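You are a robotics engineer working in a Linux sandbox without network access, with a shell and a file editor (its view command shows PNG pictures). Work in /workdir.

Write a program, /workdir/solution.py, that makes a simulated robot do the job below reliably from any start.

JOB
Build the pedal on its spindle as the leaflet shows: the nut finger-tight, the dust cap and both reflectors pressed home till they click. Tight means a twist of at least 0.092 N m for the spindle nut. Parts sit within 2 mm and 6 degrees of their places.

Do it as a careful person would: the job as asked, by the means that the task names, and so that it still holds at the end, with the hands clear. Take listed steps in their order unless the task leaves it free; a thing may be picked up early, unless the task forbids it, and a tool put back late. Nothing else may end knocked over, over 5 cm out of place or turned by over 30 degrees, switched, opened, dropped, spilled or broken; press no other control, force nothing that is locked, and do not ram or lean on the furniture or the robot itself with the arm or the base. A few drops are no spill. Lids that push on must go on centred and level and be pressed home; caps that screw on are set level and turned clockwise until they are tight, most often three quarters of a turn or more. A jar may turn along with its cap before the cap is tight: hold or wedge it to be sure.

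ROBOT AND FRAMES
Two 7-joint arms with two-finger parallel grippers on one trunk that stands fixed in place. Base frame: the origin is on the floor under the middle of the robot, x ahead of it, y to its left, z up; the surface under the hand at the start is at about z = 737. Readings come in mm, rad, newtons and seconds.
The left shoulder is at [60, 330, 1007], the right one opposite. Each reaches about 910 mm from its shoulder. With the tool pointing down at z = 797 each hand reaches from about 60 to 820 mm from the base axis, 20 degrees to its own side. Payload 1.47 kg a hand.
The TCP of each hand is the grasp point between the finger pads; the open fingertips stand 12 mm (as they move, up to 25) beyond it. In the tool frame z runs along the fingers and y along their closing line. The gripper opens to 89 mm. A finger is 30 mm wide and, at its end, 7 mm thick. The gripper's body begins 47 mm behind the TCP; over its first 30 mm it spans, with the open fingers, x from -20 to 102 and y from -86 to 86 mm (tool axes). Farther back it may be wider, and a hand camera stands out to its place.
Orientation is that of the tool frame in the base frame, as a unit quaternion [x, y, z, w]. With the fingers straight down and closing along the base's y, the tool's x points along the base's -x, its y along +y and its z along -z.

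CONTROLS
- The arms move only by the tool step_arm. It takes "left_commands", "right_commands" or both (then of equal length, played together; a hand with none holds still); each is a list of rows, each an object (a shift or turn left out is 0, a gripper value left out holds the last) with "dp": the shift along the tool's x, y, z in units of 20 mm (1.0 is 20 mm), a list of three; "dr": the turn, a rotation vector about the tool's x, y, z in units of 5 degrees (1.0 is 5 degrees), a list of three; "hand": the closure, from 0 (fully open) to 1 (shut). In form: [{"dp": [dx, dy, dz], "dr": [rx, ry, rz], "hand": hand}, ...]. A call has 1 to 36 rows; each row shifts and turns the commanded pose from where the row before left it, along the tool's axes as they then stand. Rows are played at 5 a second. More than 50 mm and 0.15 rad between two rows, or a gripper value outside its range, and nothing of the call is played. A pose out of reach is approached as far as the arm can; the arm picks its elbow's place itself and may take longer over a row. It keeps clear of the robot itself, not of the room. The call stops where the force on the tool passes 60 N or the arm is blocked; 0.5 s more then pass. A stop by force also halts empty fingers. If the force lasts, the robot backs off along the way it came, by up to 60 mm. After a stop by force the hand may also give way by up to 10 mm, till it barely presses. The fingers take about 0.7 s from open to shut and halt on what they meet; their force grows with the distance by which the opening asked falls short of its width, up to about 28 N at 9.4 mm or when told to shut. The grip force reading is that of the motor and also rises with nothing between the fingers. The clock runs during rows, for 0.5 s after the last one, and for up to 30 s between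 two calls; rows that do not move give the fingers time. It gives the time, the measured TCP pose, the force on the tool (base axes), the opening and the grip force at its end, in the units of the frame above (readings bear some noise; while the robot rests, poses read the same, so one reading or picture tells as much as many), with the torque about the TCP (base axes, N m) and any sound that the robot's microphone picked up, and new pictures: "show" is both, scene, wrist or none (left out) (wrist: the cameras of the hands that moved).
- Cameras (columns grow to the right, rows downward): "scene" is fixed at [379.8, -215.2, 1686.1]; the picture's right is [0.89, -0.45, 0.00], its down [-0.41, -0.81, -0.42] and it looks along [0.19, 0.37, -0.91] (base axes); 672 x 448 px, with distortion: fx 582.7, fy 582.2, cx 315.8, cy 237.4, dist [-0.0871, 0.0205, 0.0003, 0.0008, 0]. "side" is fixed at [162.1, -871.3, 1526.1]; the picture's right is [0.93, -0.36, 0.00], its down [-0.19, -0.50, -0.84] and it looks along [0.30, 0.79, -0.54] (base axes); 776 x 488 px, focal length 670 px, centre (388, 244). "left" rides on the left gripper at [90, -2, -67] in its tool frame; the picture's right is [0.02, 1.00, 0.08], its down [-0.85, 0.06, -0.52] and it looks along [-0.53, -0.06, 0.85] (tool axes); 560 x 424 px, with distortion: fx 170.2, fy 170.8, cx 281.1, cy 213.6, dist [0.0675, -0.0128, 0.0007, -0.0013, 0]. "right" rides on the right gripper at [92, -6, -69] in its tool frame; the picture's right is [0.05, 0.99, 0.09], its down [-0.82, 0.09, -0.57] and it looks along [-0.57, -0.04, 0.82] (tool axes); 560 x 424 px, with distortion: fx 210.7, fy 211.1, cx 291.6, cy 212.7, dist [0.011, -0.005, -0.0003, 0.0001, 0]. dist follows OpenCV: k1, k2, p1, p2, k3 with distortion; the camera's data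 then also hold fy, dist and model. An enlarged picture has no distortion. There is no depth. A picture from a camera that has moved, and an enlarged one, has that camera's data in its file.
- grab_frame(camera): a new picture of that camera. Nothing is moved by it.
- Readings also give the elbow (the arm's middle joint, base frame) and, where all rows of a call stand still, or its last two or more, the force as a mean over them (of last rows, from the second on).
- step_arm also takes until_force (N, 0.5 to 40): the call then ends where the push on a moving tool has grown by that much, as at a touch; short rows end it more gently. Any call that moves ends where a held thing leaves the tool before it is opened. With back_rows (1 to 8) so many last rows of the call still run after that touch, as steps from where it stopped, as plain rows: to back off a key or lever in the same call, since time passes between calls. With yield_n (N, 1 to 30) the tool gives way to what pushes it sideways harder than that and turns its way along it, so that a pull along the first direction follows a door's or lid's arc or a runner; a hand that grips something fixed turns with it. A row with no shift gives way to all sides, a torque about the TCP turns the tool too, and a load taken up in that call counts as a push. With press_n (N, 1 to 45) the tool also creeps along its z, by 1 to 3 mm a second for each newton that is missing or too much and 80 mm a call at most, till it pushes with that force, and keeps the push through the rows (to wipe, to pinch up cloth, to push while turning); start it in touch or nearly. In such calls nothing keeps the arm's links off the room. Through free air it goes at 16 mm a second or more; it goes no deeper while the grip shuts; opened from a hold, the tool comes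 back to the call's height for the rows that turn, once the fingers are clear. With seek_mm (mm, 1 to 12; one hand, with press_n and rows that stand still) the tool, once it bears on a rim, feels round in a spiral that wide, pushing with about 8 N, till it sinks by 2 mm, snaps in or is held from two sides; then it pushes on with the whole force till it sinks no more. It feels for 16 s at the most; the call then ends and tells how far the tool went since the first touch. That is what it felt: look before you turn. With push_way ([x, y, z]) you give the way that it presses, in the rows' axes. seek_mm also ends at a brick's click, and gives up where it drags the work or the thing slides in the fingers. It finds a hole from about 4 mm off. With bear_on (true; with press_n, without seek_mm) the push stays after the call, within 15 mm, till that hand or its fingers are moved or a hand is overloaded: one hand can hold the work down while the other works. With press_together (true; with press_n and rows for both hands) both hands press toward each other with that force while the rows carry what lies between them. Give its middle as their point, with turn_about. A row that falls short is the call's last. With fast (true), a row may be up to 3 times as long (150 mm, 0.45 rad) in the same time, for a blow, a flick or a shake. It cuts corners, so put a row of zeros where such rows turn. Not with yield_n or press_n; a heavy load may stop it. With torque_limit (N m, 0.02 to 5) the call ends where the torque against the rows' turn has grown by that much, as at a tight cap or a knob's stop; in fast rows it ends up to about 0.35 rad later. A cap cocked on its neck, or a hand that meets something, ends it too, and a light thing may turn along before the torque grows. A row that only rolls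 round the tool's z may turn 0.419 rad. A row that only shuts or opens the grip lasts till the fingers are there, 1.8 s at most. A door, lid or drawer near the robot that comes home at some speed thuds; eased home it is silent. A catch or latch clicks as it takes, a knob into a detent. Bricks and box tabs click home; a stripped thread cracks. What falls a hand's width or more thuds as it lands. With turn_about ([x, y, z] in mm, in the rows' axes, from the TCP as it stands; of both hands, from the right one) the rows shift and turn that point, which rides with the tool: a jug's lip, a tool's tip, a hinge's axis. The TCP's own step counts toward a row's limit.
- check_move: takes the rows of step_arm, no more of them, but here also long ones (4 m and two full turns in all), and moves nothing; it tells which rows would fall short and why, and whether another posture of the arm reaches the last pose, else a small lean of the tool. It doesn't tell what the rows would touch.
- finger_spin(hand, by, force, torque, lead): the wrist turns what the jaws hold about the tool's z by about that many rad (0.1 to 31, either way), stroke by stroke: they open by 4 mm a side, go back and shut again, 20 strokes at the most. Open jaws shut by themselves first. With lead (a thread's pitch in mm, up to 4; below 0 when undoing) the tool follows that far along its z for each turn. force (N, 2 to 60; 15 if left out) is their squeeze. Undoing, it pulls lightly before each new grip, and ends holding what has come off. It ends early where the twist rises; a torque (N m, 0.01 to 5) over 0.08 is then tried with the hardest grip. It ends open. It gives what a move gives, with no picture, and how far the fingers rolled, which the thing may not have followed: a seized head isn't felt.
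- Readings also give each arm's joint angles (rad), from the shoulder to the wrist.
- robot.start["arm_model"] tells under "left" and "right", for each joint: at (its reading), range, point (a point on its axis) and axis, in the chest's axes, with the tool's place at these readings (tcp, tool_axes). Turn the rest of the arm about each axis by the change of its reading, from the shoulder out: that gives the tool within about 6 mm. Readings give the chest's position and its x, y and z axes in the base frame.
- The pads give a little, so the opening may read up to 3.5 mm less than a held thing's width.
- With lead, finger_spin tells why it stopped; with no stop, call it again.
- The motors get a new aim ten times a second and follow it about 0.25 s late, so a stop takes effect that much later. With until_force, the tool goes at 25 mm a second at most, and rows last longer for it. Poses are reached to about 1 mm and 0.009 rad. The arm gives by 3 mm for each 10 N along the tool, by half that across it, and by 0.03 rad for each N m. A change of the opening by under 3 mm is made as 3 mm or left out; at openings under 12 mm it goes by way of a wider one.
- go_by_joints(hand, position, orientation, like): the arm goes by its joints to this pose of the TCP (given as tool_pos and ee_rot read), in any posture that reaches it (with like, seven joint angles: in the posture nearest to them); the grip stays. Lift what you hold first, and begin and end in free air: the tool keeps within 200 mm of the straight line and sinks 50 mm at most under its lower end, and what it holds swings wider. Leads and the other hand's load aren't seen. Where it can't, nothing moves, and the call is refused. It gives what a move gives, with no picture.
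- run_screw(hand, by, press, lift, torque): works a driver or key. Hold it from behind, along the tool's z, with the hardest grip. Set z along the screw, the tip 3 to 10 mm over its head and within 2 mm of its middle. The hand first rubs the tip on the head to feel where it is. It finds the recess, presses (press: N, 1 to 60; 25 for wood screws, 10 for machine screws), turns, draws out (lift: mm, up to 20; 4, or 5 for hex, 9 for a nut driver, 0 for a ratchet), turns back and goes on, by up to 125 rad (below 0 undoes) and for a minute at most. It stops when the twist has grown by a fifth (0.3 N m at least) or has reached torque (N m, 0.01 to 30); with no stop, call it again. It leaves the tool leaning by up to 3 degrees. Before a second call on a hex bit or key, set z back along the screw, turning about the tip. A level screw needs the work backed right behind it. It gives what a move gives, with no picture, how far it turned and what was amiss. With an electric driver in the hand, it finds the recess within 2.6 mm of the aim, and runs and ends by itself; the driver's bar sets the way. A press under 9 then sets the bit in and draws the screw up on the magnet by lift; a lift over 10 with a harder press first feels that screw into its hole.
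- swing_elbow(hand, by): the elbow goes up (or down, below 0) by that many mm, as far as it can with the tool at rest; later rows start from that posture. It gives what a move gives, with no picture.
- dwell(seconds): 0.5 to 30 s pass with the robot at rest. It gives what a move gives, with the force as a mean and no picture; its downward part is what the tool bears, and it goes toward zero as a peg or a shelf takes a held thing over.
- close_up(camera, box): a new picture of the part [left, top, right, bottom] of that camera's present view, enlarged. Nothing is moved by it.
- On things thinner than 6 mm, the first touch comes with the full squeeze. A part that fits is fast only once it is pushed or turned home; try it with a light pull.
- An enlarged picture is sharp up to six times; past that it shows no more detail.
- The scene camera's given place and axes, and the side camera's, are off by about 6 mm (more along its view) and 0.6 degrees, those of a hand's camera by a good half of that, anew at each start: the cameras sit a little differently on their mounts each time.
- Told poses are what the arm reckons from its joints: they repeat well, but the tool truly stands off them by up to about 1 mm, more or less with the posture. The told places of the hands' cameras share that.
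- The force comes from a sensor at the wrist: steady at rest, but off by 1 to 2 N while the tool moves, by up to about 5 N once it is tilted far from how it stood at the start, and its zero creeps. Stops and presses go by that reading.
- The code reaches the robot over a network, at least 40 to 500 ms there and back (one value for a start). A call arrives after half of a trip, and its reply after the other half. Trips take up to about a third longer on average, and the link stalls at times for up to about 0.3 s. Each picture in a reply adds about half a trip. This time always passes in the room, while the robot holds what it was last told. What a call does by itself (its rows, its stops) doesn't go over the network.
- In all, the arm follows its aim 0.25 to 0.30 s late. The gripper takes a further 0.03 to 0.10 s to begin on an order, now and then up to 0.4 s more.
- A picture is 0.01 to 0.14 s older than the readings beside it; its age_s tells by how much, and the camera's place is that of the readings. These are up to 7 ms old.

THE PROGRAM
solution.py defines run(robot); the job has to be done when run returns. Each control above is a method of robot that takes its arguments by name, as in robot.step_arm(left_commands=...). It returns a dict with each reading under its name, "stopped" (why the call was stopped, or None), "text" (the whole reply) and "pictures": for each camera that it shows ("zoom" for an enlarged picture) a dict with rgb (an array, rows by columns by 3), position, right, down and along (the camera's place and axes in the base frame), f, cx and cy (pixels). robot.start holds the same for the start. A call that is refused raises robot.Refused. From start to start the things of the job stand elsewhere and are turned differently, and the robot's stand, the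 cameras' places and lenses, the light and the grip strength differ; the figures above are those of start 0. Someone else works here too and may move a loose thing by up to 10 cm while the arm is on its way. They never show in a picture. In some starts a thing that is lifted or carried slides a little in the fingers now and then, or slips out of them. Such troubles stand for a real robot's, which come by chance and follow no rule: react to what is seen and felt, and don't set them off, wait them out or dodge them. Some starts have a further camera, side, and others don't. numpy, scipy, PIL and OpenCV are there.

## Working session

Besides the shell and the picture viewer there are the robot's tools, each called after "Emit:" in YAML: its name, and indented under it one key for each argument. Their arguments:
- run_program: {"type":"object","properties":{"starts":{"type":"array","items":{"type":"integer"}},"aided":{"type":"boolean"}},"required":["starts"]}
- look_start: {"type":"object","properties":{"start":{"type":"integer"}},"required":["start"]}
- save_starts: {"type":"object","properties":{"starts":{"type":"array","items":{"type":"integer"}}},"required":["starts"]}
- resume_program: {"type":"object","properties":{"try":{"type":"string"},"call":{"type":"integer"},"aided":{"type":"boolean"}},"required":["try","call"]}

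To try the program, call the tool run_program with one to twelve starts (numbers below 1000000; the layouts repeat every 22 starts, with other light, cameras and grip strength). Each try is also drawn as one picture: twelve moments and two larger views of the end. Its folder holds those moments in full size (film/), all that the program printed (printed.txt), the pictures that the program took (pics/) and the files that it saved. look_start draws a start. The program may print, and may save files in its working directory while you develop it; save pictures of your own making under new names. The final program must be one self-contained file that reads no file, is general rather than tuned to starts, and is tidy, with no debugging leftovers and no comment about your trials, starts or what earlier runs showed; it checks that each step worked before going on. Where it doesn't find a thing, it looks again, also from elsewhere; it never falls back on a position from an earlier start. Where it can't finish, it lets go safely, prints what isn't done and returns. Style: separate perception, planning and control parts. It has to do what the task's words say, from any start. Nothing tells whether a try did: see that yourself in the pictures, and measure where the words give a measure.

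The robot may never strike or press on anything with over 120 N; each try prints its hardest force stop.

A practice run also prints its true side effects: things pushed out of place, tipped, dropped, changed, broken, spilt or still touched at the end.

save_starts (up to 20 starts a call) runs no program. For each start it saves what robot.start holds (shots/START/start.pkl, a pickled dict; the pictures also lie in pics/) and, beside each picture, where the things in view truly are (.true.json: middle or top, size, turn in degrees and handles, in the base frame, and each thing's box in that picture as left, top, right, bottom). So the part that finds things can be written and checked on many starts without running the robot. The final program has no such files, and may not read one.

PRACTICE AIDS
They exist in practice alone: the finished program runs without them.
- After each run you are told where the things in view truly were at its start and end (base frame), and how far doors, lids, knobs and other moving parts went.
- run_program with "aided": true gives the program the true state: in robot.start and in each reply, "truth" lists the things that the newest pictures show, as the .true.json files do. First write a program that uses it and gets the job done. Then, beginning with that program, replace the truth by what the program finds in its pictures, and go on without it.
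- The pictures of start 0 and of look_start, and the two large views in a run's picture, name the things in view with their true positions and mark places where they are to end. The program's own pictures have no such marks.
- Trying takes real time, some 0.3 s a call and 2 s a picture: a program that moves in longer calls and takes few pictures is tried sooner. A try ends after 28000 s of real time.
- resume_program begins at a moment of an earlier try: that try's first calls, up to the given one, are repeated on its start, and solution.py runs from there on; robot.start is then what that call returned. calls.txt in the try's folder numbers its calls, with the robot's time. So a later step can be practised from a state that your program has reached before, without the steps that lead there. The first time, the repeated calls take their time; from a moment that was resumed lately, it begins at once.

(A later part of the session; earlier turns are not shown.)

```bash
cd /workdir && cat src/40_planning.py
```

```text
# ---------------------------------------------------------------------------------------------
# Planning: reach, clearance and routes
# ---------------------------------------------------------------------------------------------

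DOWN = turn(y=180)
EYE = np.array([90.0, 0.0, -67.0])  # about where a hand's camera sits in the tool frame
STANDOFF = 30.0  # how far the open hand backs off along its fingers
PUSH_GAP = 4.0  # how far above a part a push begins
LANE = -170, 390  # how far to its own side a wrist may be, between the parked arm and a wall
# Room kept (sideways, underneath) round the fingers, the hand, and the middle line of the arm.
TIGHT = (1.4, 0.6), (8, 5), (62, 58)
ROOMY = (6, 0.6), (20, 18), (85, 80)
TRAVEL = (14, 14), (20, 18), (85, 80)


def carried(tools, points):
    """These points of the tool frame for each of many tool poses."""
    tools = np.float32(tools)
    return np.float32(points) @ tools[:, :3, :3].transpose(0, 2, 1) + tools[:, None, :3, 3]


def posture(shoulder, tools):
    """Where the forearm ends for these tool poses, and how far the last joint is off its middle."""
    x, y, z, tcp = np.moveaxis(tools[..., :3, :], -1, 0)
    behind = tcp - 247 * z
    inward = unit((shoulder - behind) * [1, 1, 0])
    inward = inward - (z - UP) * (dot(z, inward) / np.maximum(1 - z[..., 2], 1e-6))[..., None]
    return behind + 76 * inward, np.degrees(np.arctan2(-dot(inward, y), -dot(inward, x)))


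def effort(shoulder, tools, rise):
    """How awkward these tool poses are, if the hand is also to rise from them; infinite where out of reach."""
    wrist, twist = posture(shoulder, tools)
    stretch = np.maximum(length(wrist - shoulder), length(wrist + rise * UP - shoulder))
    under, roll, drop = np.degrees(np.arcsin(np.clip(-np.moveaxis(tools[..., 2, :3], -1, 0), -1, 1)))
    cost = (((90 - drop) / 35) ** 2 + (np.maximum(under, 0) / 25) ** 2 + (roll / 6) ** 2 + (twist / 100) ** 2
            + (np.maximum(stretch - 610, 0) / 25) ** 2 + (np.maximum(400 - stretch, 0) / 60) ** 2)
    if shoulder[1] > 0:  # a hand that leans while it reaches across swings its elbow toward the wall
        cost += ((90 - drop) / 30) ** 2 * np.clip((130 - tools[..., 1, 3]) / 80, 0, 3)
    possible = (stretch < 644) & (drop > 24) & (abs(twist) < 150) & (abs(roll) < 14)
    outward = np.sign(shoulder[1]) * np.array([wrist[..., 1], (tools @ [0, 0, -160, 1])[..., 1]])
    return np.where(possible & (outward.min(0) > LANE[0]) & (outward.max(0) < LANE[1]), cost, np.inf)


class Room:
    """The scene as maps of heights. A hand that is above them all can also rise straight up."""

    def __init__(self, scene, without=None):
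        self.table = scene.table
        self.points = np.vstack([apply(pose, shape.cloud) for shape, pose in scene.things(without and without.shape)])
        self.corner, self.reliefs = self.points[:, :2].min(0) - 120, {}

    def heights(self, points, margin):
        """The height of the tallest thing within the margin of each point."""
        cell = max(1.0, margin / 6)
        if margin not in self.reliefs:
            cells = ((self.points[:, :2] - self.corner) / cell).astype(int)
            relief = np.full(cells.max(0) + int(120 / cell), self.table, np.float32)
            np.maximum.at(relief, tuple(cells.T), np.float32(self.points[:, 2]))
            ticks = np.arange(-6, 7) * cell
            self.reliefs[margin] = cv2.dilate(relief, np.uint8(np.hypot(ticks, ticks[:, None]) < margin + 0.1))
        relief = self.reliefs[margin]
        cells = ((points[..., :2] - np.float32(self.corner)) / np.float32(cell)).astype(np.int32)
        return relief[cells[..., 0].clip(0, len(relief) - 1), cells[..., 1].clip(0, relief.shape[1] - 1)]

    def lift(self, shoulder, tools, opening, margins, load=()):
        """How far each tool pose must rise for the arm, the hand and the points of its load to be clear."""
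        jaws, hand = hand_points(round(opening))
        wrist = posture(shoulder, tools)[0]
        forearm = wrist[:, None] + unit(shoulder - wrist)[:, None] * np.arange(0, 201, 40)[:, None]
        arm = np.hstack([carried(tools, np.outer([-150, -180, -215, -247], UP)), forearm])
        groups = carried(tools, np.vstack([jaws, *load])), carried(tools, hand), arm
        return np.max([(self.heights(points, side) - points[..., 2]).max(1) + under
                       for points, (side, under) in zip(groups, margins)], axis=0)

    def crowding(self, shoulder, tools, opening):
        """The cost of working this close to other things; infinite where the hand would touch them."""
        costs, free = np.full(len(tools), np.inf), np.arange(len(tools))
        for back in (0, STANDOFF):
            free = free[self.lift(shoulder, tools[free] @ shift(z=-back), opening, TIGHT) <= 0]
        sight = carried(tools[free], np.linspace(UP * 20, EYE, 20)[4:])
        costs[free] = (0.12 * self.lift(shoulder, tools[free], opening, ROOMY).clip(0, 20)
                       + (self.heights(sight, 6) > sight[..., 2] + 15).mean(1))
        return costs


def sweep(shoulder, start, end, twist=0.0, step=30.0):
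    """Poses on the straight line from start to end, turning the way round that the last joint allows.

    Twist is about how far that joint is off its middle at the start.
    """
    ends = []
    for pose, hint in ((start, twist), (end, 0.0)):
        lean = turn_onto(-UP, pose[:3, 2])
        natural = heading(apply(pose, -247 * UP) - shoulder) + hint
        facing = natural + wrapped(heading(pose[:3, 0] @ lean[:3, :3]) - natural)
        ends.append(np.array([*place(pose), *rotation_vector(lean), facing]))
    change = ends[1] - ends[0]
    count = int(max(length(change[:3]), 3.8 * (length(change[3:6]) + abs(change[6]))) / step) + 1
    return [nudge(values) @ turn(z=values[6] + 180) @ DOWN for values in np.linspace(*ends, count + 1)]


def route(room, shoulder, start, end, opening, load, twist):
    """The corners of a way to the end: straight if that is clear, else up, across and down."""
    tools = np.array(sweep(shoulder, start, end, twist, 8))
    lift = room.lift(shoulder, tools, opening, TRAVEL, load)
    if length((place(end) - place(start))[:2]) > 110:  # far enough to meet something that has been moved
        lowest = carried(tools, np.vstack([*hand_points(round(opening)), *load]))[..., 2].min(1)
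        lift = np.maximum(lift, room.table + 110 - lowest)
    if lift.max() <= 0:
        return [end]
    height = (tools[:, 2, 3] + lift).max() + 2
    return [shift(z=max(height - pose[2, 3], 3)) @ pose for pose in (start, end) if pose[2, 3] < height] + [end]


def viewpoints(room, shoulder, tool, opening, load):
    """Two poses above this one and side by side, from which its camera sees what the fingers are to meet."""
    sideways = unit(tool[:3, 1] * [1, 1, 0])
    options = []
    for back, middle, half in itertools.product((30, 0, 60), (0, -30, 30, -60, 60), (40, 28)):
        offsets = back * np.cross(sideways, UP) + np.outer(middle + np.linspace(-half, half, 9), sideways)
        tools = np.array([shift(*offset) @ tool for offset in offsets])
        rise = max(30, room.lift(shoulder, tools, opening, TRAVEL, load).max() + 1)
        pair = shift(z=rise) @ tools[[0, -1]]
        stretch = length(posture(shoulder, pair)[0] - shoulder).max()
        options.append((half - rise - abs(back - 30) - 1.5 * abs(middle) - 20 * max(stretch - 640, 0), pair))
    return best_of(options)[1]


def overview(x, y, table):
    """The pose from which a hand's camera looks down on the table round this place."""
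    return shift(x, y, table + 420) @ turn(z=180) @ DOWN @ turn(y=25) @ shift(*-EYE)


def parking(shoulder):
    side = np.sign(shoulder[1])
    return shift(*shoulder + [430, 35 * side, 110]) @ turn(z=180) @ DOWN @ turn(y=10)


# ---------------------------------------------------------------------------------------------
# Planning: grips, pushes and detours
# ---------------------------------------------------------------------------------------------

LEANS = sorted({sign * lean for sign in (-1, 1) for lean in (0, 5, 10, *np.arange(15, 60, 7.5), *range(60, 181, 15))})


@dataclass(eq=False)
class Grip:
    frame: np.ndarray  # the tool's pose in the part's frame
    width: float
    opening: float
    cost: float
    misses: int = 0  # how often the part, so held, has failed to go onto its seat


@dataclass(eq=False)
class Plan:
    cost: float
    side: str
    grip: Grip
    end: np.ndarray  # the tool's pose where it lets go, or where it touches
    height: float = None  # of the part above its home there; None if it is only put down for a new grip


def finger_frame(height, spin, lean, across, back, width):
    """The tool's pose that puts the point at this height on a part's axis so far across and back on the fingers."""
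    return shift(z=height) @ turn(z=spin) @ DOWN @ turn(y=lean) @ shift(-across, 0, back - fingertip(width))


@functools.cache
def grips_round(shape, *holds):
    """All the ways in which the hand can close round the shape, each with a cost for a poor hold."""
    grips = []
    for hold in holds:
        opening, middle = max(hold.width + 2 * hold.gap, 13), np.mean(hold.heights)
        jaws = np.vstack([hand_points(round(width + 1))[0] for width in (opening, hold.width)])
        hand = hand_shapes(round(opening))
        along, aside = np.meshgrid(np.linspace(*hold.heights, 15) - middle, np.linspace(-1, 1, 5) * hold.flat)
        for spin, lean, across, back in itertools.product(hold.headings, LEANS, (0, -7, 7, -13, 13),
                                                          (1.2, 2.7, 4.5, 7.5, 12)):
            on_pad = complex(back, across) + (along + 1j * aside).ravel() * np.exp(1j * np.radians(lean))
            beyond = np.column_stack([abs(on_pad.imag) - 12.06, 3.84 - on_pad.real])
            inset = 2.5 - length(np.maximum(beyond, 0)) - np.minimum(beyond.max(1), 0)  # from the pad's rim
            if (inset > 0).mean() < (0.2 if hold.flat else 0.35):
                continue
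            frame = finger_frame(middle, spin, lean, across, back, hold.width)
            frame = frame if hold.frame is None else hold.frame @ frame
            local = apply(inverse(frame), shape.points[::5])
            if not (shape.contains(apply(frame, jaws)).any()
                    or any(((local > piece.low - 4) & (local < piece.high + 4)).all(1).any() for piece in hand)):
                grips.append(Grip(frame, hold.width, opening, hold.cost + 3 * np.exp(-inset.clip(0) / 4).mean()))
    return grips


def grips_on(part):
    return grips_round(part.shape, *part.holds)


def pushes_on(part):
    """The ways of setting the fingers' ends or corners just above the part's top."""
    grips = []
    for lean in np.radians([lean for lean in LEANS if abs(lean) < 55]):
        frame = finger_frame(part.shape.high[2] + PUSH_GAP, 0, np.degrees(lean),
                             -12 * np.sign(lean) - 4 * np.sin(lean), 4 - 4 * np.cos(lean), part.seat.opening)
        skid = 1.3 * frame[0, 2]  # leaning fingers slide forward under load
        grips.append(Grip(shift(x=-skid) @ frame, 0, part.seat.opening + 5, 0.5 * bool(lean)))
    return grips


def aim(scene, part, held, tool, height):
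    """The tool's pose, close to this one, that holds the part upright at this height above its home."""
    home = scene.home(part) @ shift(z=height)
    held = max((held @ s for s in part.symmetries), key=lambda h: np.trace((inverse(home) @ tool @ h)[:3, :3]))
    if not part.keyed:
        home = placed(turn_onto((tool @ held)[:3, 2], UP) @ tool @ held, place(home))
    return home @ inverse(held)


class Planner:
    def __init__(self, scene, shoulders):
        self.scene, self.shoulders, self.failures = scene, shoulders, []

    def avoid(self, side, tool):
        """Makes later plans prefer other poses to this one."""
        self.failures.append((side, tool))

    def rate(self, room, side, grips, poses, rise):
        """For each grip: its lowest cost on a part in any of these poses, and which pose that is."""
        if not grips:
            return np.zeros(0), np.zeros(0, int)
        shoulder, openings = self.shoulders[side], np.array([grip.opening for grip in grips])
        tools = np.array(poses) @ np.array([grip.frame for grip in grips])[:, None]
        costs = effort(shoulder, tools, rise)
        for failed in (tool for hand, tool in self.failures if hand == side):
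            alike = dot(tools[..., :3, :3], failed[:3, :3]).sum(-1) > 2.8
            costs += 2.0 * (alike & (length(tools[..., :3, 3] - place(failed)) < 40))
        for opening in set(openings):
            chosen = np.isfinite(costs) & (openings == opening)[:, None]
            costs[chosen] += np.concatenate([room.crowding(shoulder, batch, opening)
                                             for batch in np.array_split(tools[chosen], chosen.sum() // 500 + 1)])
        return costs.min(1), costs.argmin(1)

    def pickings(self, room, side, part, grips, pose):
        """The grips by which this hand can take the part from a pose, with the cost of that added."""
        costs, which = self.rate(room, side, grips, [pose @ s for s in part.symmetries], 110)
        return [replace(grip, frame=part.symmetries[k] @ grip.frame, cost=grip.cost + cost)
                for grip, cost, k in zip(grips, costs, which) if np.isfinite(cost)]

    def mountings(self, room, side, part, grips):
        """The plans that take the part, held by one of these grips, onto its seat."""
        plans = []
        for rank, height in enumerate(part.seat.release):
            poses = [self.scene.home(part) @ shift(z=height) @ s for s in (part.symmetries if part.keyed else spins(15))]
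            costs, which = self.rate(room, side, grips, poses, part.seat.mouth - height + 20)
            if part.seat.on_body:  # the body is as wide as the part, and may be in the way of the shut fingers
                shut = [replace(grip, opening=grip.width) for grip in grips]
                costs[np.isinf(self.rate(room, side, shut, poses, 0)[0])] = np.inf
            plans += [Plan(grip.cost + cost + 5 * rank, side, grip, poses[k] @ grip.frame, height)
                      for grip, cost, k in zip(grips, costs, which) if np.isfinite(cost)]
        return plans

    def free_spots(self, room, part):
        """A few places on the bare table, well apart from everything and from each other."""
        spots = np.array([(x, y, room.table) for x in range(420, 701, 20) for y in range(-340, 341, 20)])
        spots = spots[room.heights(spots, min(part.shape.radius + 45, 100)) < room.table + 1]
        chosen = []
        for spot in sorted(spots, key=lambda spot: length(spot[:2] - [500, 0])):
            if all(length(spot - other) > 150 for other in chosen):
                chosen.append(spot)
        return chosen[:4]

    def detours(self, room, part, starts):
        """The plans that put the part down where a new grip gets further with it."""
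        endings = {side: [replace(plan.grip, cost=plan.cost) for plan in self.mountings(room, side, part, grips_on(part))]
                   for side in self.shoulders}
        rests = [rest @ flip for rest in part.rests[::3] for flip in part.flips]
        plans = []
        for spot, rest in itertools.product(self.free_spots(room, part), rests):
            pose = part.resting(rest, spot)
            onward = min([grip.cost for side in endings
                          for grip in self.pickings(room, side, part, endings[side], pose)] + [25 + tilt(rest) / 12])
            for side, grips in starts.items():
                poses = [pose @ s for s in part.symmetries]
                costs, which = self.rate(room, side, grips, poses, 110)
                plans += [Plan(grip.cost + cost + onward + 4, side, grip, poses[k] @ grip.frame)
                          for grip, cost, k in zip(grips, costs, which) if np.isfinite(cost)]
        return plans

    def transfer(self, part, side, held=None, change=0.0):
        """The best way to get the part to its seat or nearer to it, or None.

        Side is the hand now in use, held its grip on the part, and change the cost of using the other.
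        """
        room = Room(self.scene, part)
        starts = {side: [held]} if held else {
            hand: self.pickings(room, hand, part, grips_on(part), part.pose) for hand in self.shoulders}
        plans = [plan for hand, grips in starts.items() for plan in self.mountings(room, hand, part, grips)]
        if held and held.misses > 1:
            plans = self.detours(room, part, starts) or plans
        elif all(plan.cost > 14 for plan in plans):
            plans += self.detours(room, part, starts)
        return cheapest(plans, side, change)

    def touch(self, part, side, grips, poses):
        """The best way to bring a hand to a mounted part by one of these grips, or None."""
        room, plans = Room(self.scene, part), []
        for hand in self.shoulders:
            costs, which = self.rate(room, hand, grips, poses, part.seat.mouth + 10)
            plans += [Plan(grip.cost + cost, hand, grip, poses[k] @ grip.frame)
                      for grip, cost, k in zip(grips, costs, which) if np.isfinite(cost)]
        return cheapest(plans, side, 2.5)

    def push(self, part, side):
        turns = [turn(z=a + b) for a in (0, 180) for b in (0, -20, 20, -40, 40)] if part.keyed else spins(15)
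        return self.touch(part, side, pushes_on(part), [self.scene.home(part) @ spin for spin in turns])

    def tighten(self, nut, side):
        width = nut.holds[0].width
        grip = Grip(finger_frame(2.0, 0, 0, 0, 0, width), width, width + 9, 0)
        pose = placed(upright(nut.pose, np.zeros(3)), place(self.scene.home(nut)))
        return self.touch(nut, side, [grip], [pose @ s for s in nut.symmetries])

    def swivel(self, body, side, angle):
        """How to take the mounted body by its collar, so as to turn it by this angle."""
        poses = [body.pose @ turn(z=angle / 2) @ s for s in body.symmetries]
        plan = self.touch(body, side, grips_round(body.shape, body.holds[0]), poses)
        return plan and replace(plan, end=about(place(body.pose), turn(z=-angle / 2)) @ plan.end)


def cheapest(plans, side, change):
    """The best plan, or None. Change is the cost of using the other hand."""
    return min(plans, key=lambda plan: plan.cost + change * (plan.side != side), default=None)
```

```bash
cd /workdir && cat src/35_perception.py
```

```text
def crossing(views, points):
    """Where the lines of sight from the views through these points meet."""
    ways = [unit(point - view.eye) for view, point in zip(views, points)]
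    across = [np.eye(3) - np.outer(way, way) for way in ways]
    return np.linalg.solve(sum(across), sum(a @ view.eye for a, view in zip(across, views)))


def measure(views, shape, guesses, radius, spread, blockers=()):
    """Finds the shape in each of two views and fits it to both: (the poorer agreement, pose)."""
    found = [match(view, shape, guesses, radius, spread, blockers, level=False) for view in views]
    best = best_of(found)[1]
    crossed = shift(*crossing(views, [apply(pose, shape.middle) for _, pose in found]) - apply(best, shape.middle)) @ best
    poses = [refine(views, shape, pose, spread, reach, blockers)
             for pose, reach in ((best, 1.5), (crossed, 1.5), (crossed, shape.radius / 13))]
    return best_of((min(agreement(view, shape, pose, blockers) for view in views), pose) for pose in poses)


# ---------------------------------------------------------------------------------------------
# Perception: cameras, and finding things on the table
# ---------------------------------------------------------------------------------------------

SEEN = 0.3  # the agreement from which a shape counts as seen where it is expected
FOUND = 0.45  # the same for a search of the whole table
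SURE = 0.6  # from here on no other lookout needs trying
PLAIN = 0.7  # from here on no other pose needs trying
LOOSE = [4, 4, 4, 4, 4, 4]  # the spread of a fit to a loose part
PAINTS = {"blue": (-1, 0, 1), "orange": (1, 0, -1), "red": (1, -1.6, 0.6), "green": (-1, 1.6, -0.6),
          "black": (-0.3, -0.4, -0.3)}  # weights of the logarithms of red, green and blue


def picture_pose(picture):
    pose = shift(*picture["position"])
    pose[:3, :3] = Rotation.from_matrix(np.transpose([picture[k] for k in ("right", "down", "along")])).as_matrix()
    return pose


class Camera:
    """A hand's camera. Its mount is its pose in the tool frame."""

    def __init__(self, robot, side, tool):
        self.robot, self.side = robot, side
        self.lens = robot.grab_frame(camera=side)["pictures"][side]
        self.told = self.mount = inverse(tool) @ picture_pose(self.lens)
        self.calibrated = False

    def shoot(self, points):
        """An enlarged picture of these points of the tool frame, and the tool's pose according to it."""
        lens, local = self.lens, apply(inverse(self.mount), points)
        flat = np.clip(local[:, :2] / np.maximum(local[:, 2:], 1.0), -1.7, 1.7)
        square = np.minimum(dot(flat, flat), 3.0)[:, None]
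        k1, k2 = lens.get("dist", (0, 0))[:2]
        pixels = flat * (1 + k1 * square + k2 * square ** 2) * lens["f"] + [lens["cx"], lens["cy"]]
        size = np.array(lens["rgb"].shape[1::-1])
        low, high = np.clip([pixels.min(0), pixels.max(0)], 0, size)
        extent = size * max(1 / 6, *(high - low) / size)
        corner = np.clip((low + high - extent) / 2, 0, size - extent)
        frame = [int(round(value)) for value in (*corner, *corner + extent)]
        picture = self.robot.close_up(camera=self.side, box=frame)["pictures"]["zoom"]
        return picture, picture_pose(picture) @ inverse(self.told)

    def sight_fingers(self, width, which):
        """Sightings of some of the two fingers, for calibrating."""
        poses = [fingers(np.eye(4), width)[k][1] for k in which]
        picture, _ = self.shoot(np.vstack([around(apply(pose, finger_shape().points), 9) for pose in poses]))
        return [(View(picture, self.told), pose) for pose in poses]

    def calibrate(self, sightings):
        score, error = camera_error(sightings)
        if score > SEEN:
            self.mount, self.calibrated = error @ self.told, True


def paint_map(view, paint):
    return np.log(view.rgb + 8) @ np.float32(PAINTS[paint])


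def painted(view, part, pose, blockers=()):
    """Whether the red or green band that tells the three rings apart is as it should be for this part."""
    if part.paint not in ("red", "green", "black"):
        return True
    points = apply(pose, part.shape.cloud)
    points = points[unblocked(view, points, blockers)]
    if len(points) < 8:
        return False
    redness = paint_map(view, "red")
    green, red = np.percentile(sample(redness, view.project(points)[None]), [8, 92]) - np.median(redness)
    return part.paint == ("black" if max(red, -green) < 0.3 else "red" if red > -green else "green")


class Overhead:
    """A view redrawn as a map of a level plane, with the parts hidden by known things marked."""

    def __init__(self, view, low, high, height, cell):
        xs, ys = np.meshgrid(*[np.arange(a, b, cell) for a, b in zip(low, high)])
        self.view, self.cell, self.points = view, cell, np.dstack([xs, ys, np.full(xs.shape, height)])
        self.pixels = view.project(self.points)
        blur = max(0.3, 0.4 * cell / np.median(view.grain(self.points)))
        self.tones = np.log(sample(cv2.GaussianBlur(view.rgb, (0, 0), blur), self.pixels) + 8)

    def blurred(self, image, size):
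        return cv2.GaussianBlur(image, (0, 0), size / self.cell)

    def open_to_view(self, things):
        hidden = np.zeros(self.view.size[::-1], np.uint8)
        for shape, pose in [*things, *self.view.blockers]:
            pixels = np.clip(self.view.project(around(apply(pose, shape.points), 2.5)), -1e4, 1e4)
            cv2.fillConvexPoly(hidden, cv2.convexHull(pixels.astype(np.int32)), 255)
        return (sample(hidden, self.pixels) == 0) & self.view.shows(self.points)

    def contrast(self):
        """The tones against those of the ground round about."""
        ground = cv2.medianBlur(np.uint8(70 * (self.tones - 2)), 2 * int(45 / self.cell) + 1)
        return self.tones - (np.float32(ground) / 70 + 2)

    def peaks(self, scores, count, apart):
        """The highest (score, point), keeping a distance from each other."""
        scores, found = scores.copy(), []
        while len(found) < count and scores.max() > 0:
            row, col = np.unravel_index(scores.argmax(), scores.shape)
            found.append((float(scores[row, col]), self.points[row, col]))
            cv2.circle(scores, (int(col), int(row)), int(apart / self.cell), 0, -1)
        return found

    def spots(self, part, things):
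        """Places that look like the part in colour and size."""
        likeness = self.contrast @ np.float32(PAINTS[part.paint])
        size = 2.5 if part.paint == "orange" else min(part.shape.radius / 2.2, 10)
        scores = self.blurred(likeness * self.open_to_view(things), size)
        window = np.ones((2 * int(2.5 * size / self.cell) + 1,) * 2, np.uint8)
        scores = np.minimum(scores, cv2.morphologyEx(scores, cv2.MORPH_TOPHAT, window))
        return self.peaks(scores, 6, max(12, 0.6 * part.shape.radius))

    def busy_spots(self, part, things):
        """Places with edges in all directions, as on bare steel, which has no colour of its own."""
        fine = self.blurred(self.tones, 0.7)
        slope = cv2.Scharr(fine, -1, 1, 0) + 1j * cv2.Scharr(fine, -1, 0, 1)
        field = (slope ** 2).sum(-1) * self.open_to_view(things)
        total, real, imaginary = [self.blurred(np.float32(values), 0.5 * part.shape.radius)
                                  for values in (abs(field), field.real, field.imag)]
        return self.peaks(np.sqrt(np.maximum(total - np.hypot(real, imaginary), 0)), 6, 14)


def block_spots(overhead):
    """Places where something blue-grey is ringed by wood."""
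    blueness = overhead.blurred(overhead.tones @ np.float32(PAINTS["blue"]), 6)

    def ring(radius):
        return np.array([ndimage.shift(blueness, radius / overhead.cell * spin[:2, 0], order=0, mode="nearest")
                         for spin in spins(22.5)])
    scores = np.percentile(ring(32), 25, axis=0) - np.percentile(ring(80), 75, axis=0)
    return [point for _, point in overhead.peaks(np.float32(scores * overhead.open_to_view([])), 3, 60)]


def sight_block(view, point):
    """The view and a pose, of any size, in which the block shows near this point; None if it does not."""
    guesses = [shift(*point) @ spin @ grown(size) for spin in spins(5, 90) for size in (0.88, 0.92, 0.96, 1.0, 1.05)]
    score, pose = match(view, block_shape(), guesses, 35, [5, 5, 10, 0.3, 0.3, 5])
    return (view, pose) if score > FOUND else None


def size_block(sightings):
    """The block's pose and scale from two sightings."""
    (views, poses), shape = zip(*sightings), block_shape()
    middles = [apply(pose, 27 * UP) for pose in poses]
    ratio = length(crossing(views, middles) - views[0].eye) / length(middles[0] - views[0].eye)
    pose = refine(views, shape, about(views[0].eye, grown(ratio)) @ poses[0], [4, 4, 4, 0.6, 0.6, 2, 0.03], 2.5)
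    return upright(pose, np.zeros(3)), float(length(pose[:3, 0]))


def track_board(view, scene):
    """Brings the places of the board and of the block up to date from one view, as far as they show in it."""
    def tracked(shape, pose):
        guesses = [pose @ turn(z=angle) for angle in range(-42, 43, 3)]
        score, found = match(view, shape, guesses, 110, [5, 5, 0.001, 0.001, 0.001, 5])
        return upright(found, np.zeros(3)) if score > SEEN else pose

    scene.move_board(tracked(scene.board_shape, scene.board))
    scene.move_block(tracked(scene.block_shape, scene.block))


def board_side(view, block, scale):
    """The square block's pose, turned so that the board and its fittings lie as in the view."""
    shapes = [board_shape(), *fitting_shapes()[3:]]
    return best_of((sum(Trace(view, shape, block @ spin @ grown(scale)).best_shift(1, 4)[0] for shape in shapes),
                    block @ spin) for spin in spins(90))[1]


def find_leaflet(view, scene):
    """The pose of the sheet, from the step to white at its foot behind the board; None if there is none."""
    brightness = cv2.GaussianBlur(-paint_map(view, "black"), (0, 0), 1)
    depths, sides = np.arange(150, 380, 2.0), np.arange(-400, 401, 10.0)
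    grid = np.dstack([*np.meshgrid(depths, sides), np.zeros((len(sides), len(depths)))])
    found = []
    for angle in np.arange(-30, 31):
        frame = placed(scene.board, [*scene.board[:2, 3], scene.table]) @ turn(z=angle)
        points = apply(frame, grid)
        seen = view.shows(points) & ~scene.over_board(points - 10 * frame[:3, 0])
        step = ndimage.correlate1d(sample(brightness, view.project(points)), np.repeat([-1, 0, 1], [5, 1, 5]) / 5, 1)
        scores = ndimage.uniform_filter1d(np.where(seen, np.tanh(2 * step), 0.15), 41, 0, mode="constant")
        row, col = np.unravel_index(scores.argmax(), scores.shape)
        found.append((scores[row, col], frame @ shift(*grid[row, col])))
    score, pose = best_of(found)
    return pose if score > 0.25 else None


def resting_guesses(view, scene, part, point, rotations):
    """The part lying in each of these ways, so that its middle shows where this point does."""
    poses, pixel = [], view.project(point)
    for rotation in rotations:
        middle = point
        for _ in range(2):
            pose = part.resting(rotation, scene.ground(middle))
            middle = view.cast(pixel, apply(pose, part.shape.middle))
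        poses.append(part.resting(rotation, scene.ground(middle)))
    return poses


def leads(overheads, scene, part):
    """The places where the part is most likely to lie, by colour, by texture and by outline."""
    things = scene.things(*scene.fittings[:len(PEGS)] if part.round else ())[1:]
    cues = [Overhead.spots] * (part.paint in PAINTS) + [Overhead.busy_spots] * (part.paint in ("steel", "red", "green"))
    ranked = []
    for cue in cues:
        found = sorted(((strength, overhead.view, point) for overhead in overheads
                        for strength, point in cue(overhead, part, things)), key=lambda entry: -entry[0])
        for strength, view, point in found[:10 if len(part.rests) < 30 else 4]:
            grain = view.grain(point)
            shrink = max(1, round(part.shape.radius / 32 / grain))
            outline = max(Trace(view, part.shape, guess).best_shift(shrink, 0.6 * part.shape.radius / grain)[0]
                          for guess in resting_guesses(view, scene, part, point, part.rests))
            ranked.append((outline * np.sqrt(strength / found[0][0]), point))
    points = []
    for _, point in sorted(ranked, key=lambda entry: -entry[0]):
        if all(length(point - other) > 10 for other in points):
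            points.append(point)
    return points[:4]


def likeliest(view, shape, fits):
    """The best of these (agreement, pose). Of two that agree alike, the one that accounts for more edges wins."""
    return max(fits, key=lambda entry: entry[0] * Trace(view, shape, entry[1]).weights.sum() ** 0.15)


def homed_in(find, part, pose, angle, propped):
    """The best (agreement, pose) that find gives for guesses round this pose.

    A part that may be propped up is tipped this way and that for as long as it then shows better.
    """
    def turned(axes, by):
        middle = apply(pose, part.shape.middle)
        return [pose] + [about(middle, turn(*sign * by * axis)) @ pose for axis in axes for sign in (-1, 1)]

    before, (score, pose) = 0.0, find(turned([UP], angle))
    while propped and max(before + 0.02, SEEN) < score < PLAIN + 0.1:
        before, (score, pose) = score, best_of([(score, pose), find(turned(pose[:3, :3].T, 10))])
    return score, pose


def recognise(view, scene, part, point):
    """How well the part shows near this point, lying on any face or propped up: (agreement, pose)."""
    blockers, shape, propped = scene.standing(part.shape), part.shape, scene.may_prop(part, point)
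    find = functools.partial(match, view, shape, radius=4, spread=LOOSE, blockers=blockers)

    def best(rotations):
        _, pose = find(resting_guesses(view, scene, part, point, rotations), radius=6 + 0.6 * shape.radius)
        return likeliest(view, shape, [homed_in(find, part, pose @ flip, 5, propped and part.round) for flip in part.flips])

    score, pose = best(part.rests)
    if propped and part is not scene.body and score < PLAIN:
        leaning = best([spin @ turn(x=lean) @ turn(z=90)
                        for spin in spins(12 if part.keyed else 30) for lean in (20, 40, 60, 78)])
        score, pose = best_of([(score, pose), leaning]) if leaning[0] > PLAIN - 0.1 else (score, pose)
    rotation = placed(part.squared(pose, 12 if propped else 45), 0)
    rested, = resting_guesses(view, scene, part, apply(pose, shape.middle), [rotation])
    return score * painted(view, part, pose, blockers), rested


# ---------------------------------------------------------------------------------------------
# Perception: measuring from close by
# ---------------------------------------------------------------------------------------------

def gauge(views, scene, pose):
    """Brings the kit's size up to date from two views of the body, its largest part. Returns the body's pose."""
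    body, blockers = scene.body, scene.standing(scene.body.shape)
    growth = length(refine(views, body.shape, pose, LOOSE + [0.02], 1.2, blockers)[:3, 0])
    scene.gauged.append(scene.scale * growth)
    if abs(np.median(scene.gauged) - scene.scale) > 0.002:
        scene.resize(float(np.median(scene.gauged)))
    return refine(views, body.shape, pose, LOOSE, 1.2, blockers)


def measure_loose(views, scene, part):
    """Brings a loose part's pose up to date. Returns whether it is still where it was seen."""
    blockers, middle = scene.standing(part.shape), part.middle
    find = functools.partial(measure, views, part.shape, radius=14, spread=LOOSE, blockers=blockers)
    propped = scene.may_prop(part, middle)
    score, pose = likeliest(views[0], part.shape,
                            [homed_in(find, part, part.pose @ flip, 10, propped) for flip in part.flips])
    if score < SEEN or not any(painted(view, part, pose, blockers) for view in views):
        return False
    if part is scene.body and score > FOUND:
        pose = gauge(views, scene, pose)
    pose = part.squared(pose, 8 if propped else 20)
    offset = apply(pose, part.shape.middle) - middle
    if length(offset) < 8:
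        scene.reframe(shift(*offset[:2]))
    rise = apply(pose, part.shape.points)[:, 2].min() - scene.ground(middle + offset)[2]
    if abs(rise) < 5:
        scene.reframe(shift(z=rise))
    part.pose = pose
    return True


def measure_upright(views, scene, shape, pose, period):
    """Measures a thing that may have slid or turned about its upright axis: (agreement, pose)."""
    found = (-1.0, pose)
    for angles in ((0, -5, 5), np.arange(0, period, 6)):
        guesses = [(found[1] if found[0] > FOUND else pose) @ turn(z=angle) for angle in angles]
        found = best_of([found, measure(views, shape, guesses, 14, [4, 4, 4, 0.1, 0.1, 3], scene.standing(shape))])
        if found[0] > SURE + 0.05:
            break
    turned = heading(found[1][:3, 0]) - heading(pose[:3, 0])
    return found[0], found[1] @ turn(z=wrapped(turned, period) - turned)


def measure_fixture(views, scene):
    """Brings the poses of the block and of the body on it up to date. Returns whether they were seen."""
    body = scene.body
    score, pose = measure_upright(views, scene, scene.block_shape, scene.block, 90)
    block = upright(pose, UP * SPINDLE_TIP * scene.scale) if score > FOUND else scene.block
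    if not body.mounted:
        scene.move_block(block)
        return score > FOUND
    score, pose = measure_upright(views, scene, body.shape, body.pose, 180)
    if score < FOUND:
        return False
    pose = upright(gauge(views, scene, pose) if score > SURE else pose, UP * 0.9 * body.shape.high[2])
    if body.seated:  # it hides much of the block, and tells the spindle's place better
        block = placed(block, place(pose) - place(body.seat.home))
    scene.move_block(block)
    scene.move_body(pose)
    if body.seated and not scene.top_bearing.seated:  # till then it may lean
        score, block = measure(views, thread_shape().scaled(scene.scale), [block], 3, [1, 1, 0.1, 0.01, 0.01, 0.01],
                               scene.standing(scene.block_shape))
        if score > FOUND:
            scene.block = placed(scene.block, [*block[:2, 3], scene.block[2, 3]])
    return True


def measure_mounted(views, scene, part):
    """Brings up to date the pose of a part that was let go on its seat. Returns whether it is still there."""
    home, blockers = scene.home(part), scene.standing(part.shape)
    heights = np.arange(0, max(apply(inverse(home), place(part.pose))[2], 0) + 4, 4)

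    def best(turns):
        guesses = [home @ shift(z=height) @ spin for height in heights for spin in turns]
        return measure(views, part.shape, guesses, 3, [0.5, 0.5, 3, 3, 3, 6], blockers)

    score, pose = best(spins(15, 60) if part.seat.threaded else [np.eye(4)])
    if part.round and score < SURE:  # it may hang askew
        score, pose = best_of([(score, pose), best([spin @ turn(x=lean) for spin in spins(30) for lean in (14, 28)])])
    offset = apply(inverse(home) @ pose, part.shape.middle) - part.shape.middle
    if score < (FOUND if part.round else SEEN) or length(offset[:2]) > 4 or offset[2] < -3:
        return False
    part.pose = pose
    return any(painted(view, part, pose, blockers) for view in views)


def height_above_home(scene, part):
    return part.middle[2] - apply(scene.home(part), part.shape.middle)[2]


def body_skew(scene):
    """How far the mounted body's wings are turned from the board's long side."""
    return wrapped(heading(scene.body.pose[:3, 0]) - heading(scene.block[:3, 1]), 180)


def blur_all_but_orange(view):
    """Rids the view of edges that could be taken for a reflector's short ends. Bright wood is a little orange, too."""
    redness = cv2.GaussianBlur(np.log(view.rgb + 8) @ np.float32([1, -1, 0]), (0, 0), 1)
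    orange = redness > np.median(redness) + 0.1 + view.rgb[..., 0] / 1000
    sharp = np.minimum(5 * cv2.GaussianBlur(np.float32(orange), (0, 0), 3.5), 1)[..., None]
    view.rgb, view.fields = sharp * view.rgb + (1 - sharp) * cv2.GaussianBlur(view.rgb, (0, 0), 12), {}


def measure_held(view, tool, part, expected):
    """The held part's pose in the tool frame, or None. It may have slid, swung or rolled between the pads."""
    pivot, sideways = UP * (fingertip(10) - 6), turn(z=heading(tool[:3, 1]) - 90)
    spread = [0.7, 0.5, 2, 0.5, 2, 0.5 if part.keyed else 4]
    if part.keyed and abs(expected[1, 1]) > 0.7:  # of a slab seen face on, the distance and the swing hardly show
        spread[0] = spread[4] = 0.25
    if part.paint == "orange":
        blur_all_but_orange(view)
    swung = [about(pivot, turn(y=angle)) @ expected for angle in range(-48, 49, 8)]
    rolled = [expected @ turn(z=angle) for angle in range(-24, 25, 8)]
    score, pose = match(view, part.shape, [tool @ expected], 2.5, spread, axes=sideways, level=False)
    if score < SURE:
        moved = match(view, part.shape, tool @ np.array(swung + rolled), 12, spread, axes=sideways, level=False)
        score, pose = moved if moved[0] > score + 0.1 else (score, pose)
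    return inverse(tool) @ pose if score > SEEN else None
```

```bash
cd /workdir && cat src/25_kit.py && cat src/10_geometry.py
```

```text
# ---------------------------------------------------------------------------------------------
# The kit and the scene
# ---------------------------------------------------------------------------------------------

def spins(step, span=360):
    return [turn(z=angle) for angle in np.arange(0, span, step)]


@dataclass(eq=False)
class Hold:
    """Where the pads may touch a part: on a line between two heights, closing across it at these headings."""
    heights: tuple
    width: float
    headings: tuple = (0,)
    gap: float = 4.0  # between each open finger and the part
    cost: float = 0.0
    flat: float = 0.0  # how far the part is flat to each side of the line
    frame: np.ndarray = None  # whose z axis is the line, if not the part's own


@dataclass(eq=False)
class Seat:
    """Where a part belongs. Heights are those of the part's foot above its home."""
    home: np.ndarray  # its pose in the frame of the block, or of the body
    mouth: float  # where it meets the spindle, the neck or the slot
    caught: float  # below this it stays on when let go
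    release: tuple  # where the fingers are to let go, the better first
    force: float  # the hardest push that it gets
    opening: float  # of the fingers that push it
    on_body: bool = False
    shallow: bool = False  # it catches by less than the cameras can tell
    threaded: bool = False
    clicks: bool = False


@dataclass(eq=False)
class Part:
    name: str
    paint: str
    shape: Shape
    symmetries: list  # the turns that leave it the same
    rests: list  # the ways in which it can lie, as turns
    holds: list
    seat: Seat
    sided: bool = False  # its top differs from its bottom
    pose: np.ndarray = None  # None while it is lost
    mounted: bool = False  # on its seat, though perhaps not home
    locked: bool = False  # has clicked, or is tight
    seated: bool = False  # has been seen at home
    resistance: float = np.inf  # the least push that has moved it on its seat

    @property
    def round(self):
        return len(self.symmetries) > 6

    @property
    def tall(self):
        return self.shape.high[2] > 15

    @property
    def keyed(self):
        """Whether it goes onto its seat only at one heading."""
        return self.seat.on_body and not self.round

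    @property
    def flips(self):
        """The turns, end for end, that could be mistaken for each other."""
        return [np.eye(4), about(self.shape.middle, turn(x=180))][:1 + self.sided]

    @property
    def middle(self):
        return apply(self.pose, self.shape.middle)

    def resting(self, rotation, point):
        """Its pose when it lies this way round, with its middle over this point of the ground."""
        x, y, _ = apply(rotation, self.shape.middle)
        return shift(*point - np.array([x, y, apply(rotation, self.shape.points)[:, 2].min()])) @ rotation

    def squared(self, pose, tolerance):
        """The pose, with a lean within the tolerance put down to the error of measuring."""
        lean, level = wrapped(tilt(pose), 90), unit(np.cross(UP, pose[:3, 2]))
        if abs(lean) < tolerance:
            pose = about(apply(pose, self.shape.middle), turn(*-lean * level)) @ pose
        if self.round and 15 < tilt(pose) < 165:
            pose = pose @ turn(z=wrapped(heading(level @ pose[:3, :3]) - 90, 15))
        return pose


def kit(s):
    """The parts at scale s, in the leaflet's order."""
    def hold(low, high, width, *more, **options):
        return Hold((low * s, high * s), width * s, *more, **options)

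    def seat(home, mouth, caught, release, force, opening, across=0.0, **options):
        return Seat(shift(across * s, 0, home * s), (mouth - home) * s, (caught - home) * s,
                    tuple((height - home) * s for height in release), force, opening * s, **options)

    def lying(step, span=360, roll=0):
        return [spin @ turn(x=90) @ turn(z=roll) for spin in spins(step, span)]

    def ring(name, paint, outer, inner, height, bands, home):
        return Part(name, paint, ring_shape(outer, inner, height, bands).scaled(s), spins(15), [np.eye(4)],
                    [hold(0.4, height - 0.4, 2 * outer)], home)

    def reflector(name, across):
        ends = [np.eye(4), about((0, 0, 26.15 * s), turn(x=180))]
        return Part(name, "orange", Shape([box(2.3, 6.45, (0, 52.3), rounding=0.4)], 1.0).scaled(s),
                    [end @ spin for end in ends for spin in spins(180)],
                    spins(15, 180) + lying(10, 180, 90) + lying(10, 180),
                    [hold(42, 52, 4.6, (90,), flat=3), hold(42, 50, 12.9, cost=3, flat=1.8),
                     hold(-1.8, 1.8, 52.3, cost=5, flat=5, frame=shift(z=26.15 * s) @ turn(y=90) @ turn(z=90))],
                    seat(17.9, 70.07, 58, (32,), 40, 0, across, on_body=True, clicks=True))

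    return [ring("seal", "black", 12.05, 6.15, 4.1, (), seat(39.5, SPINDLE_TIP, 120, (39.5, 100), 38, 13.8)),
            ring("red bearing", "red", 12.04, 6.2, 6, (8.12, 10.58),
                 seat(43.6, SPINDLE_TIP, 120, (43.6, 100), 38, 13.8)),
            Part("body", "blue", body_shape().scaled(s), spins(180), spins(10, 180) + lying(10, 180),
                 [hold(70.5, 77, 31.9, (0, -19, 19, -40, 40, -65, 65, 90)),
                  hold(33, 49, 27.2, (83.5, 90, 96.5), 2.4, 1)],
                 seat(40.5, SPINDLE_TIP, 70, (40.5,), 30, 13.8), sided=True),
            ring("green bearing", "green", 11.05, 4.18, 7, (6.47, 9.36),
                 seat(115.6, SPINDLE_TIP, 132.2, (129,), 38, 11, shallow=True)),
            Part("nut", "steel", nut_shape().scaled(s), spins(60), spins(15, 60) + lying(15, 180),
                 [hold(1, 8.5, 13.06, flat=2.5), hold(1, 8.5, 14.6, (90,), cost=9)],
                 seat(122.9, SPINDLE_TIP, 134.5, (130.5,), 8, 0, threaded=True)),
            Part("dust cap", "black", cap_shape().scaled(s), spins(15), [np.eye(4)] + lying(15, 180),
                 [hold(3, 15.5, 32.5)], seat(77, 82.3, 80.5, (78,), 44, 0, on_body=True, clicks=True), sided=True),
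            reflector("first reflector", 42), reflector("second reflector", -42)]


class Scene:
    """Where the things on the table are, as far as known. The block stands loose on a loose board."""

    def __init__(self, block, scale):
        self.board = self.block = block
        self.leaflet, self.leaflet_shape = None, leaflet_shape()
        self.parts, self.gauged = kit(scale), []
        self.body, self.top_bearing = self.parts[2:4]
        self.resize(scale)

    def resize(self, scale):
        self.scale = scale
        self.block_shape, self.board_shape = block_shape().scaled(scale), board_shape().scaled(scale)
        self.fittings = [shape.scaled(scale) for shape in fitting_shapes()]
        for part, sized in zip(self.parts, kit(scale)):
            part.shape, part.symmetries, part.holds, part.seat = sized.shape, sized.symmetries, sized.holds, sized.seat

    @property
    def table(self):
        return self.board[2, 3] + self.board_shape.low[2]

    def home(self, part):
        return (self.body.pose if part.seat.on_body else self.block) @ part.seat.home

    def over_board(self, point):
        return self.board_shape.contains(apply(inverse(self.board), point) * [1, 1, 0] - UP)

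    def ground(self, point):
        """The point of the table, the board, the block or a peg that lies under this one."""
        on_board, on_block = [apply(inverse(pose), point)[:2] / self.scale for pose in (self.board, self.block)]
        height = 27 if abs(on_block).max() < 50 else 8 if length(PEGS - on_board).min() < 8 else 0
        raised = self.over_board(around(point, 3)).any()
        return np.array([*point[:2], self.board[2, 3] + height * self.scale if raised else self.table])

    def standing(self, *without):
        """The (shape, pose) of all that stands on the board or beside it, without these shapes."""
        things = [(self.block_shape, self.block), *[(shape, self.board) for shape in self.fittings],
                  *[(part.shape, part.pose) for part in self.parts if part.pose is not None]]
        return [(shape, pose) for shape, pose in things if shape not in without]

    def things(self, *without):
        leaflet = [] if self.leaflet is None else [(self.leaflet_shape, self.leaflet)]
        return [(self.board_shape, self.board)] + leaflet + self.standing(*without)

    def may_prop(self, part, middle):
        """Whether the edge of anything is near enough to prop up the part, if that lies at this point."""
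        return any(length(apply(pose, shape.points)[:, :2] - middle[:2]).min() < part.shape.radius + 4
                   for shape, pose in self.things(part.shape))

    def carry(self, motion, chosen):
        for part in self.parts:
            if part.pose is not None and chosen(part):
                part.pose = motion @ part.pose

    def reframe(self, motion):
        """Moves everything, for each hand and posture measures in a slightly different frame."""
        self.carry(motion, lambda part: True)
        self.board, self.block = motion @ self.board, motion @ self.block
        self.leaflet = None if self.leaflet is None else motion @ self.leaflet

    def move_board(self, pose):
        motion = pose @ inverse(self.board)
        self.carry(motion, lambda part: self.over_board(part.middle))
        self.board, self.block = pose, motion @ self.block

    def move_block(self, pose):
        self.reframe(shift(z=pose[2, 3] - self.block[2, 3]))
        self.carry(pose @ inverse(self.block), lambda part: part.mounted)
        self.block = pose

    def move_body(self, pose):
        self.carry(pose @ inverse(self.body.pose), lambda part: part.mounted and part.seat.on_body)
        self.body.pose = pose

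# ---------------------------------------------------------------------------------------------
# Geometry
# ---------------------------------------------------------------------------------------------

UP = np.array([0.0, 0.0, 1.0])


def shift(x=0.0, y=0.0, z=0.0):
    pose = np.eye(4)
    pose[:3, 3] = x, y, z
    return pose


def turn(x=0.0, y=0.0, z=0.0):
    """The pose turned by this rotation vector."""
    pose = np.eye(4)
    pose[:3, :3] = cv2.Rodrigues(np.radians([x, y, z]).astype(float))[0]
    return pose


def nudge(values):
    """The pose given by three shifts and a rotation vector."""
    return shift(*values[:3]) @ turn(*values[3:6])


def inverse(pose):
    return np.linalg.inv(pose)


def place(pose):
    return pose[:3, 3].copy()


def placed(pose, point):
    """The same orientation at another point."""
    pose = pose.copy()
    pose[:3, 3] = point
    return pose


def apply(pose, points):
    return np.asarray(points, float) @ pose[:3, :3].T + pose[:3, 3]


def about(point, rotation):
    """The motion that turns space about this point."""
    return shift(*point) @ rotation @ shift(*-np.asarray(point, float))


def rotation_vector(pose):
    return Rotation.from_matrix(pose[:3, :3]).as_rotvec(degrees=True)


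def length(vectors):
    return np.linalg.norm(vectors, axis=-1)


def unit(vectors):
    return vectors / np.maximum(length(vectors), 1e-9)[..., None]


def dot(a, b):
    return np.sum(a * b, axis=-1)


def angle_between(a, b):
    return np.degrees(np.arctan2(length(np.cross(a, b)), dot(a, b)))


def turn_onto(a, b):
    """The shortest turn that takes direction a to direction b."""
    return turn(*unit(np.cross(a, b)) * angle_between(a, b))


def heading(vector):
    return np.degrees(np.arctan2(vector[1], vector[0]))


def wrapped(angle, period=360.0):
    return (angle + period / 2) % period - period / 2


def tilt(pose):
    return angle_between(pose[:3, 2], UP)


def upright(pose, point):
    """The pose stood upright about one of its own points, without any growth."""
    return placed(turn(z=heading(pose[:3, 0])), apply(pose, point)) @ shift(*-np.asarray(point, float))


def grown(scale):
    return np.diag([scale, scale, scale, 1.0])


def around(points, margin):
    """Points that enclose these with a margin."""
    return (np.reshape(points, (-1, 1, 3)) + margin * np.vstack([np.eye(3), -np.eye(3)])).reshape(-1, 3)


def best_of(entries):
    """The entry whose first item, its score, is the highest."""
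    return max(entries, key=lambda entry: entry[0])
```

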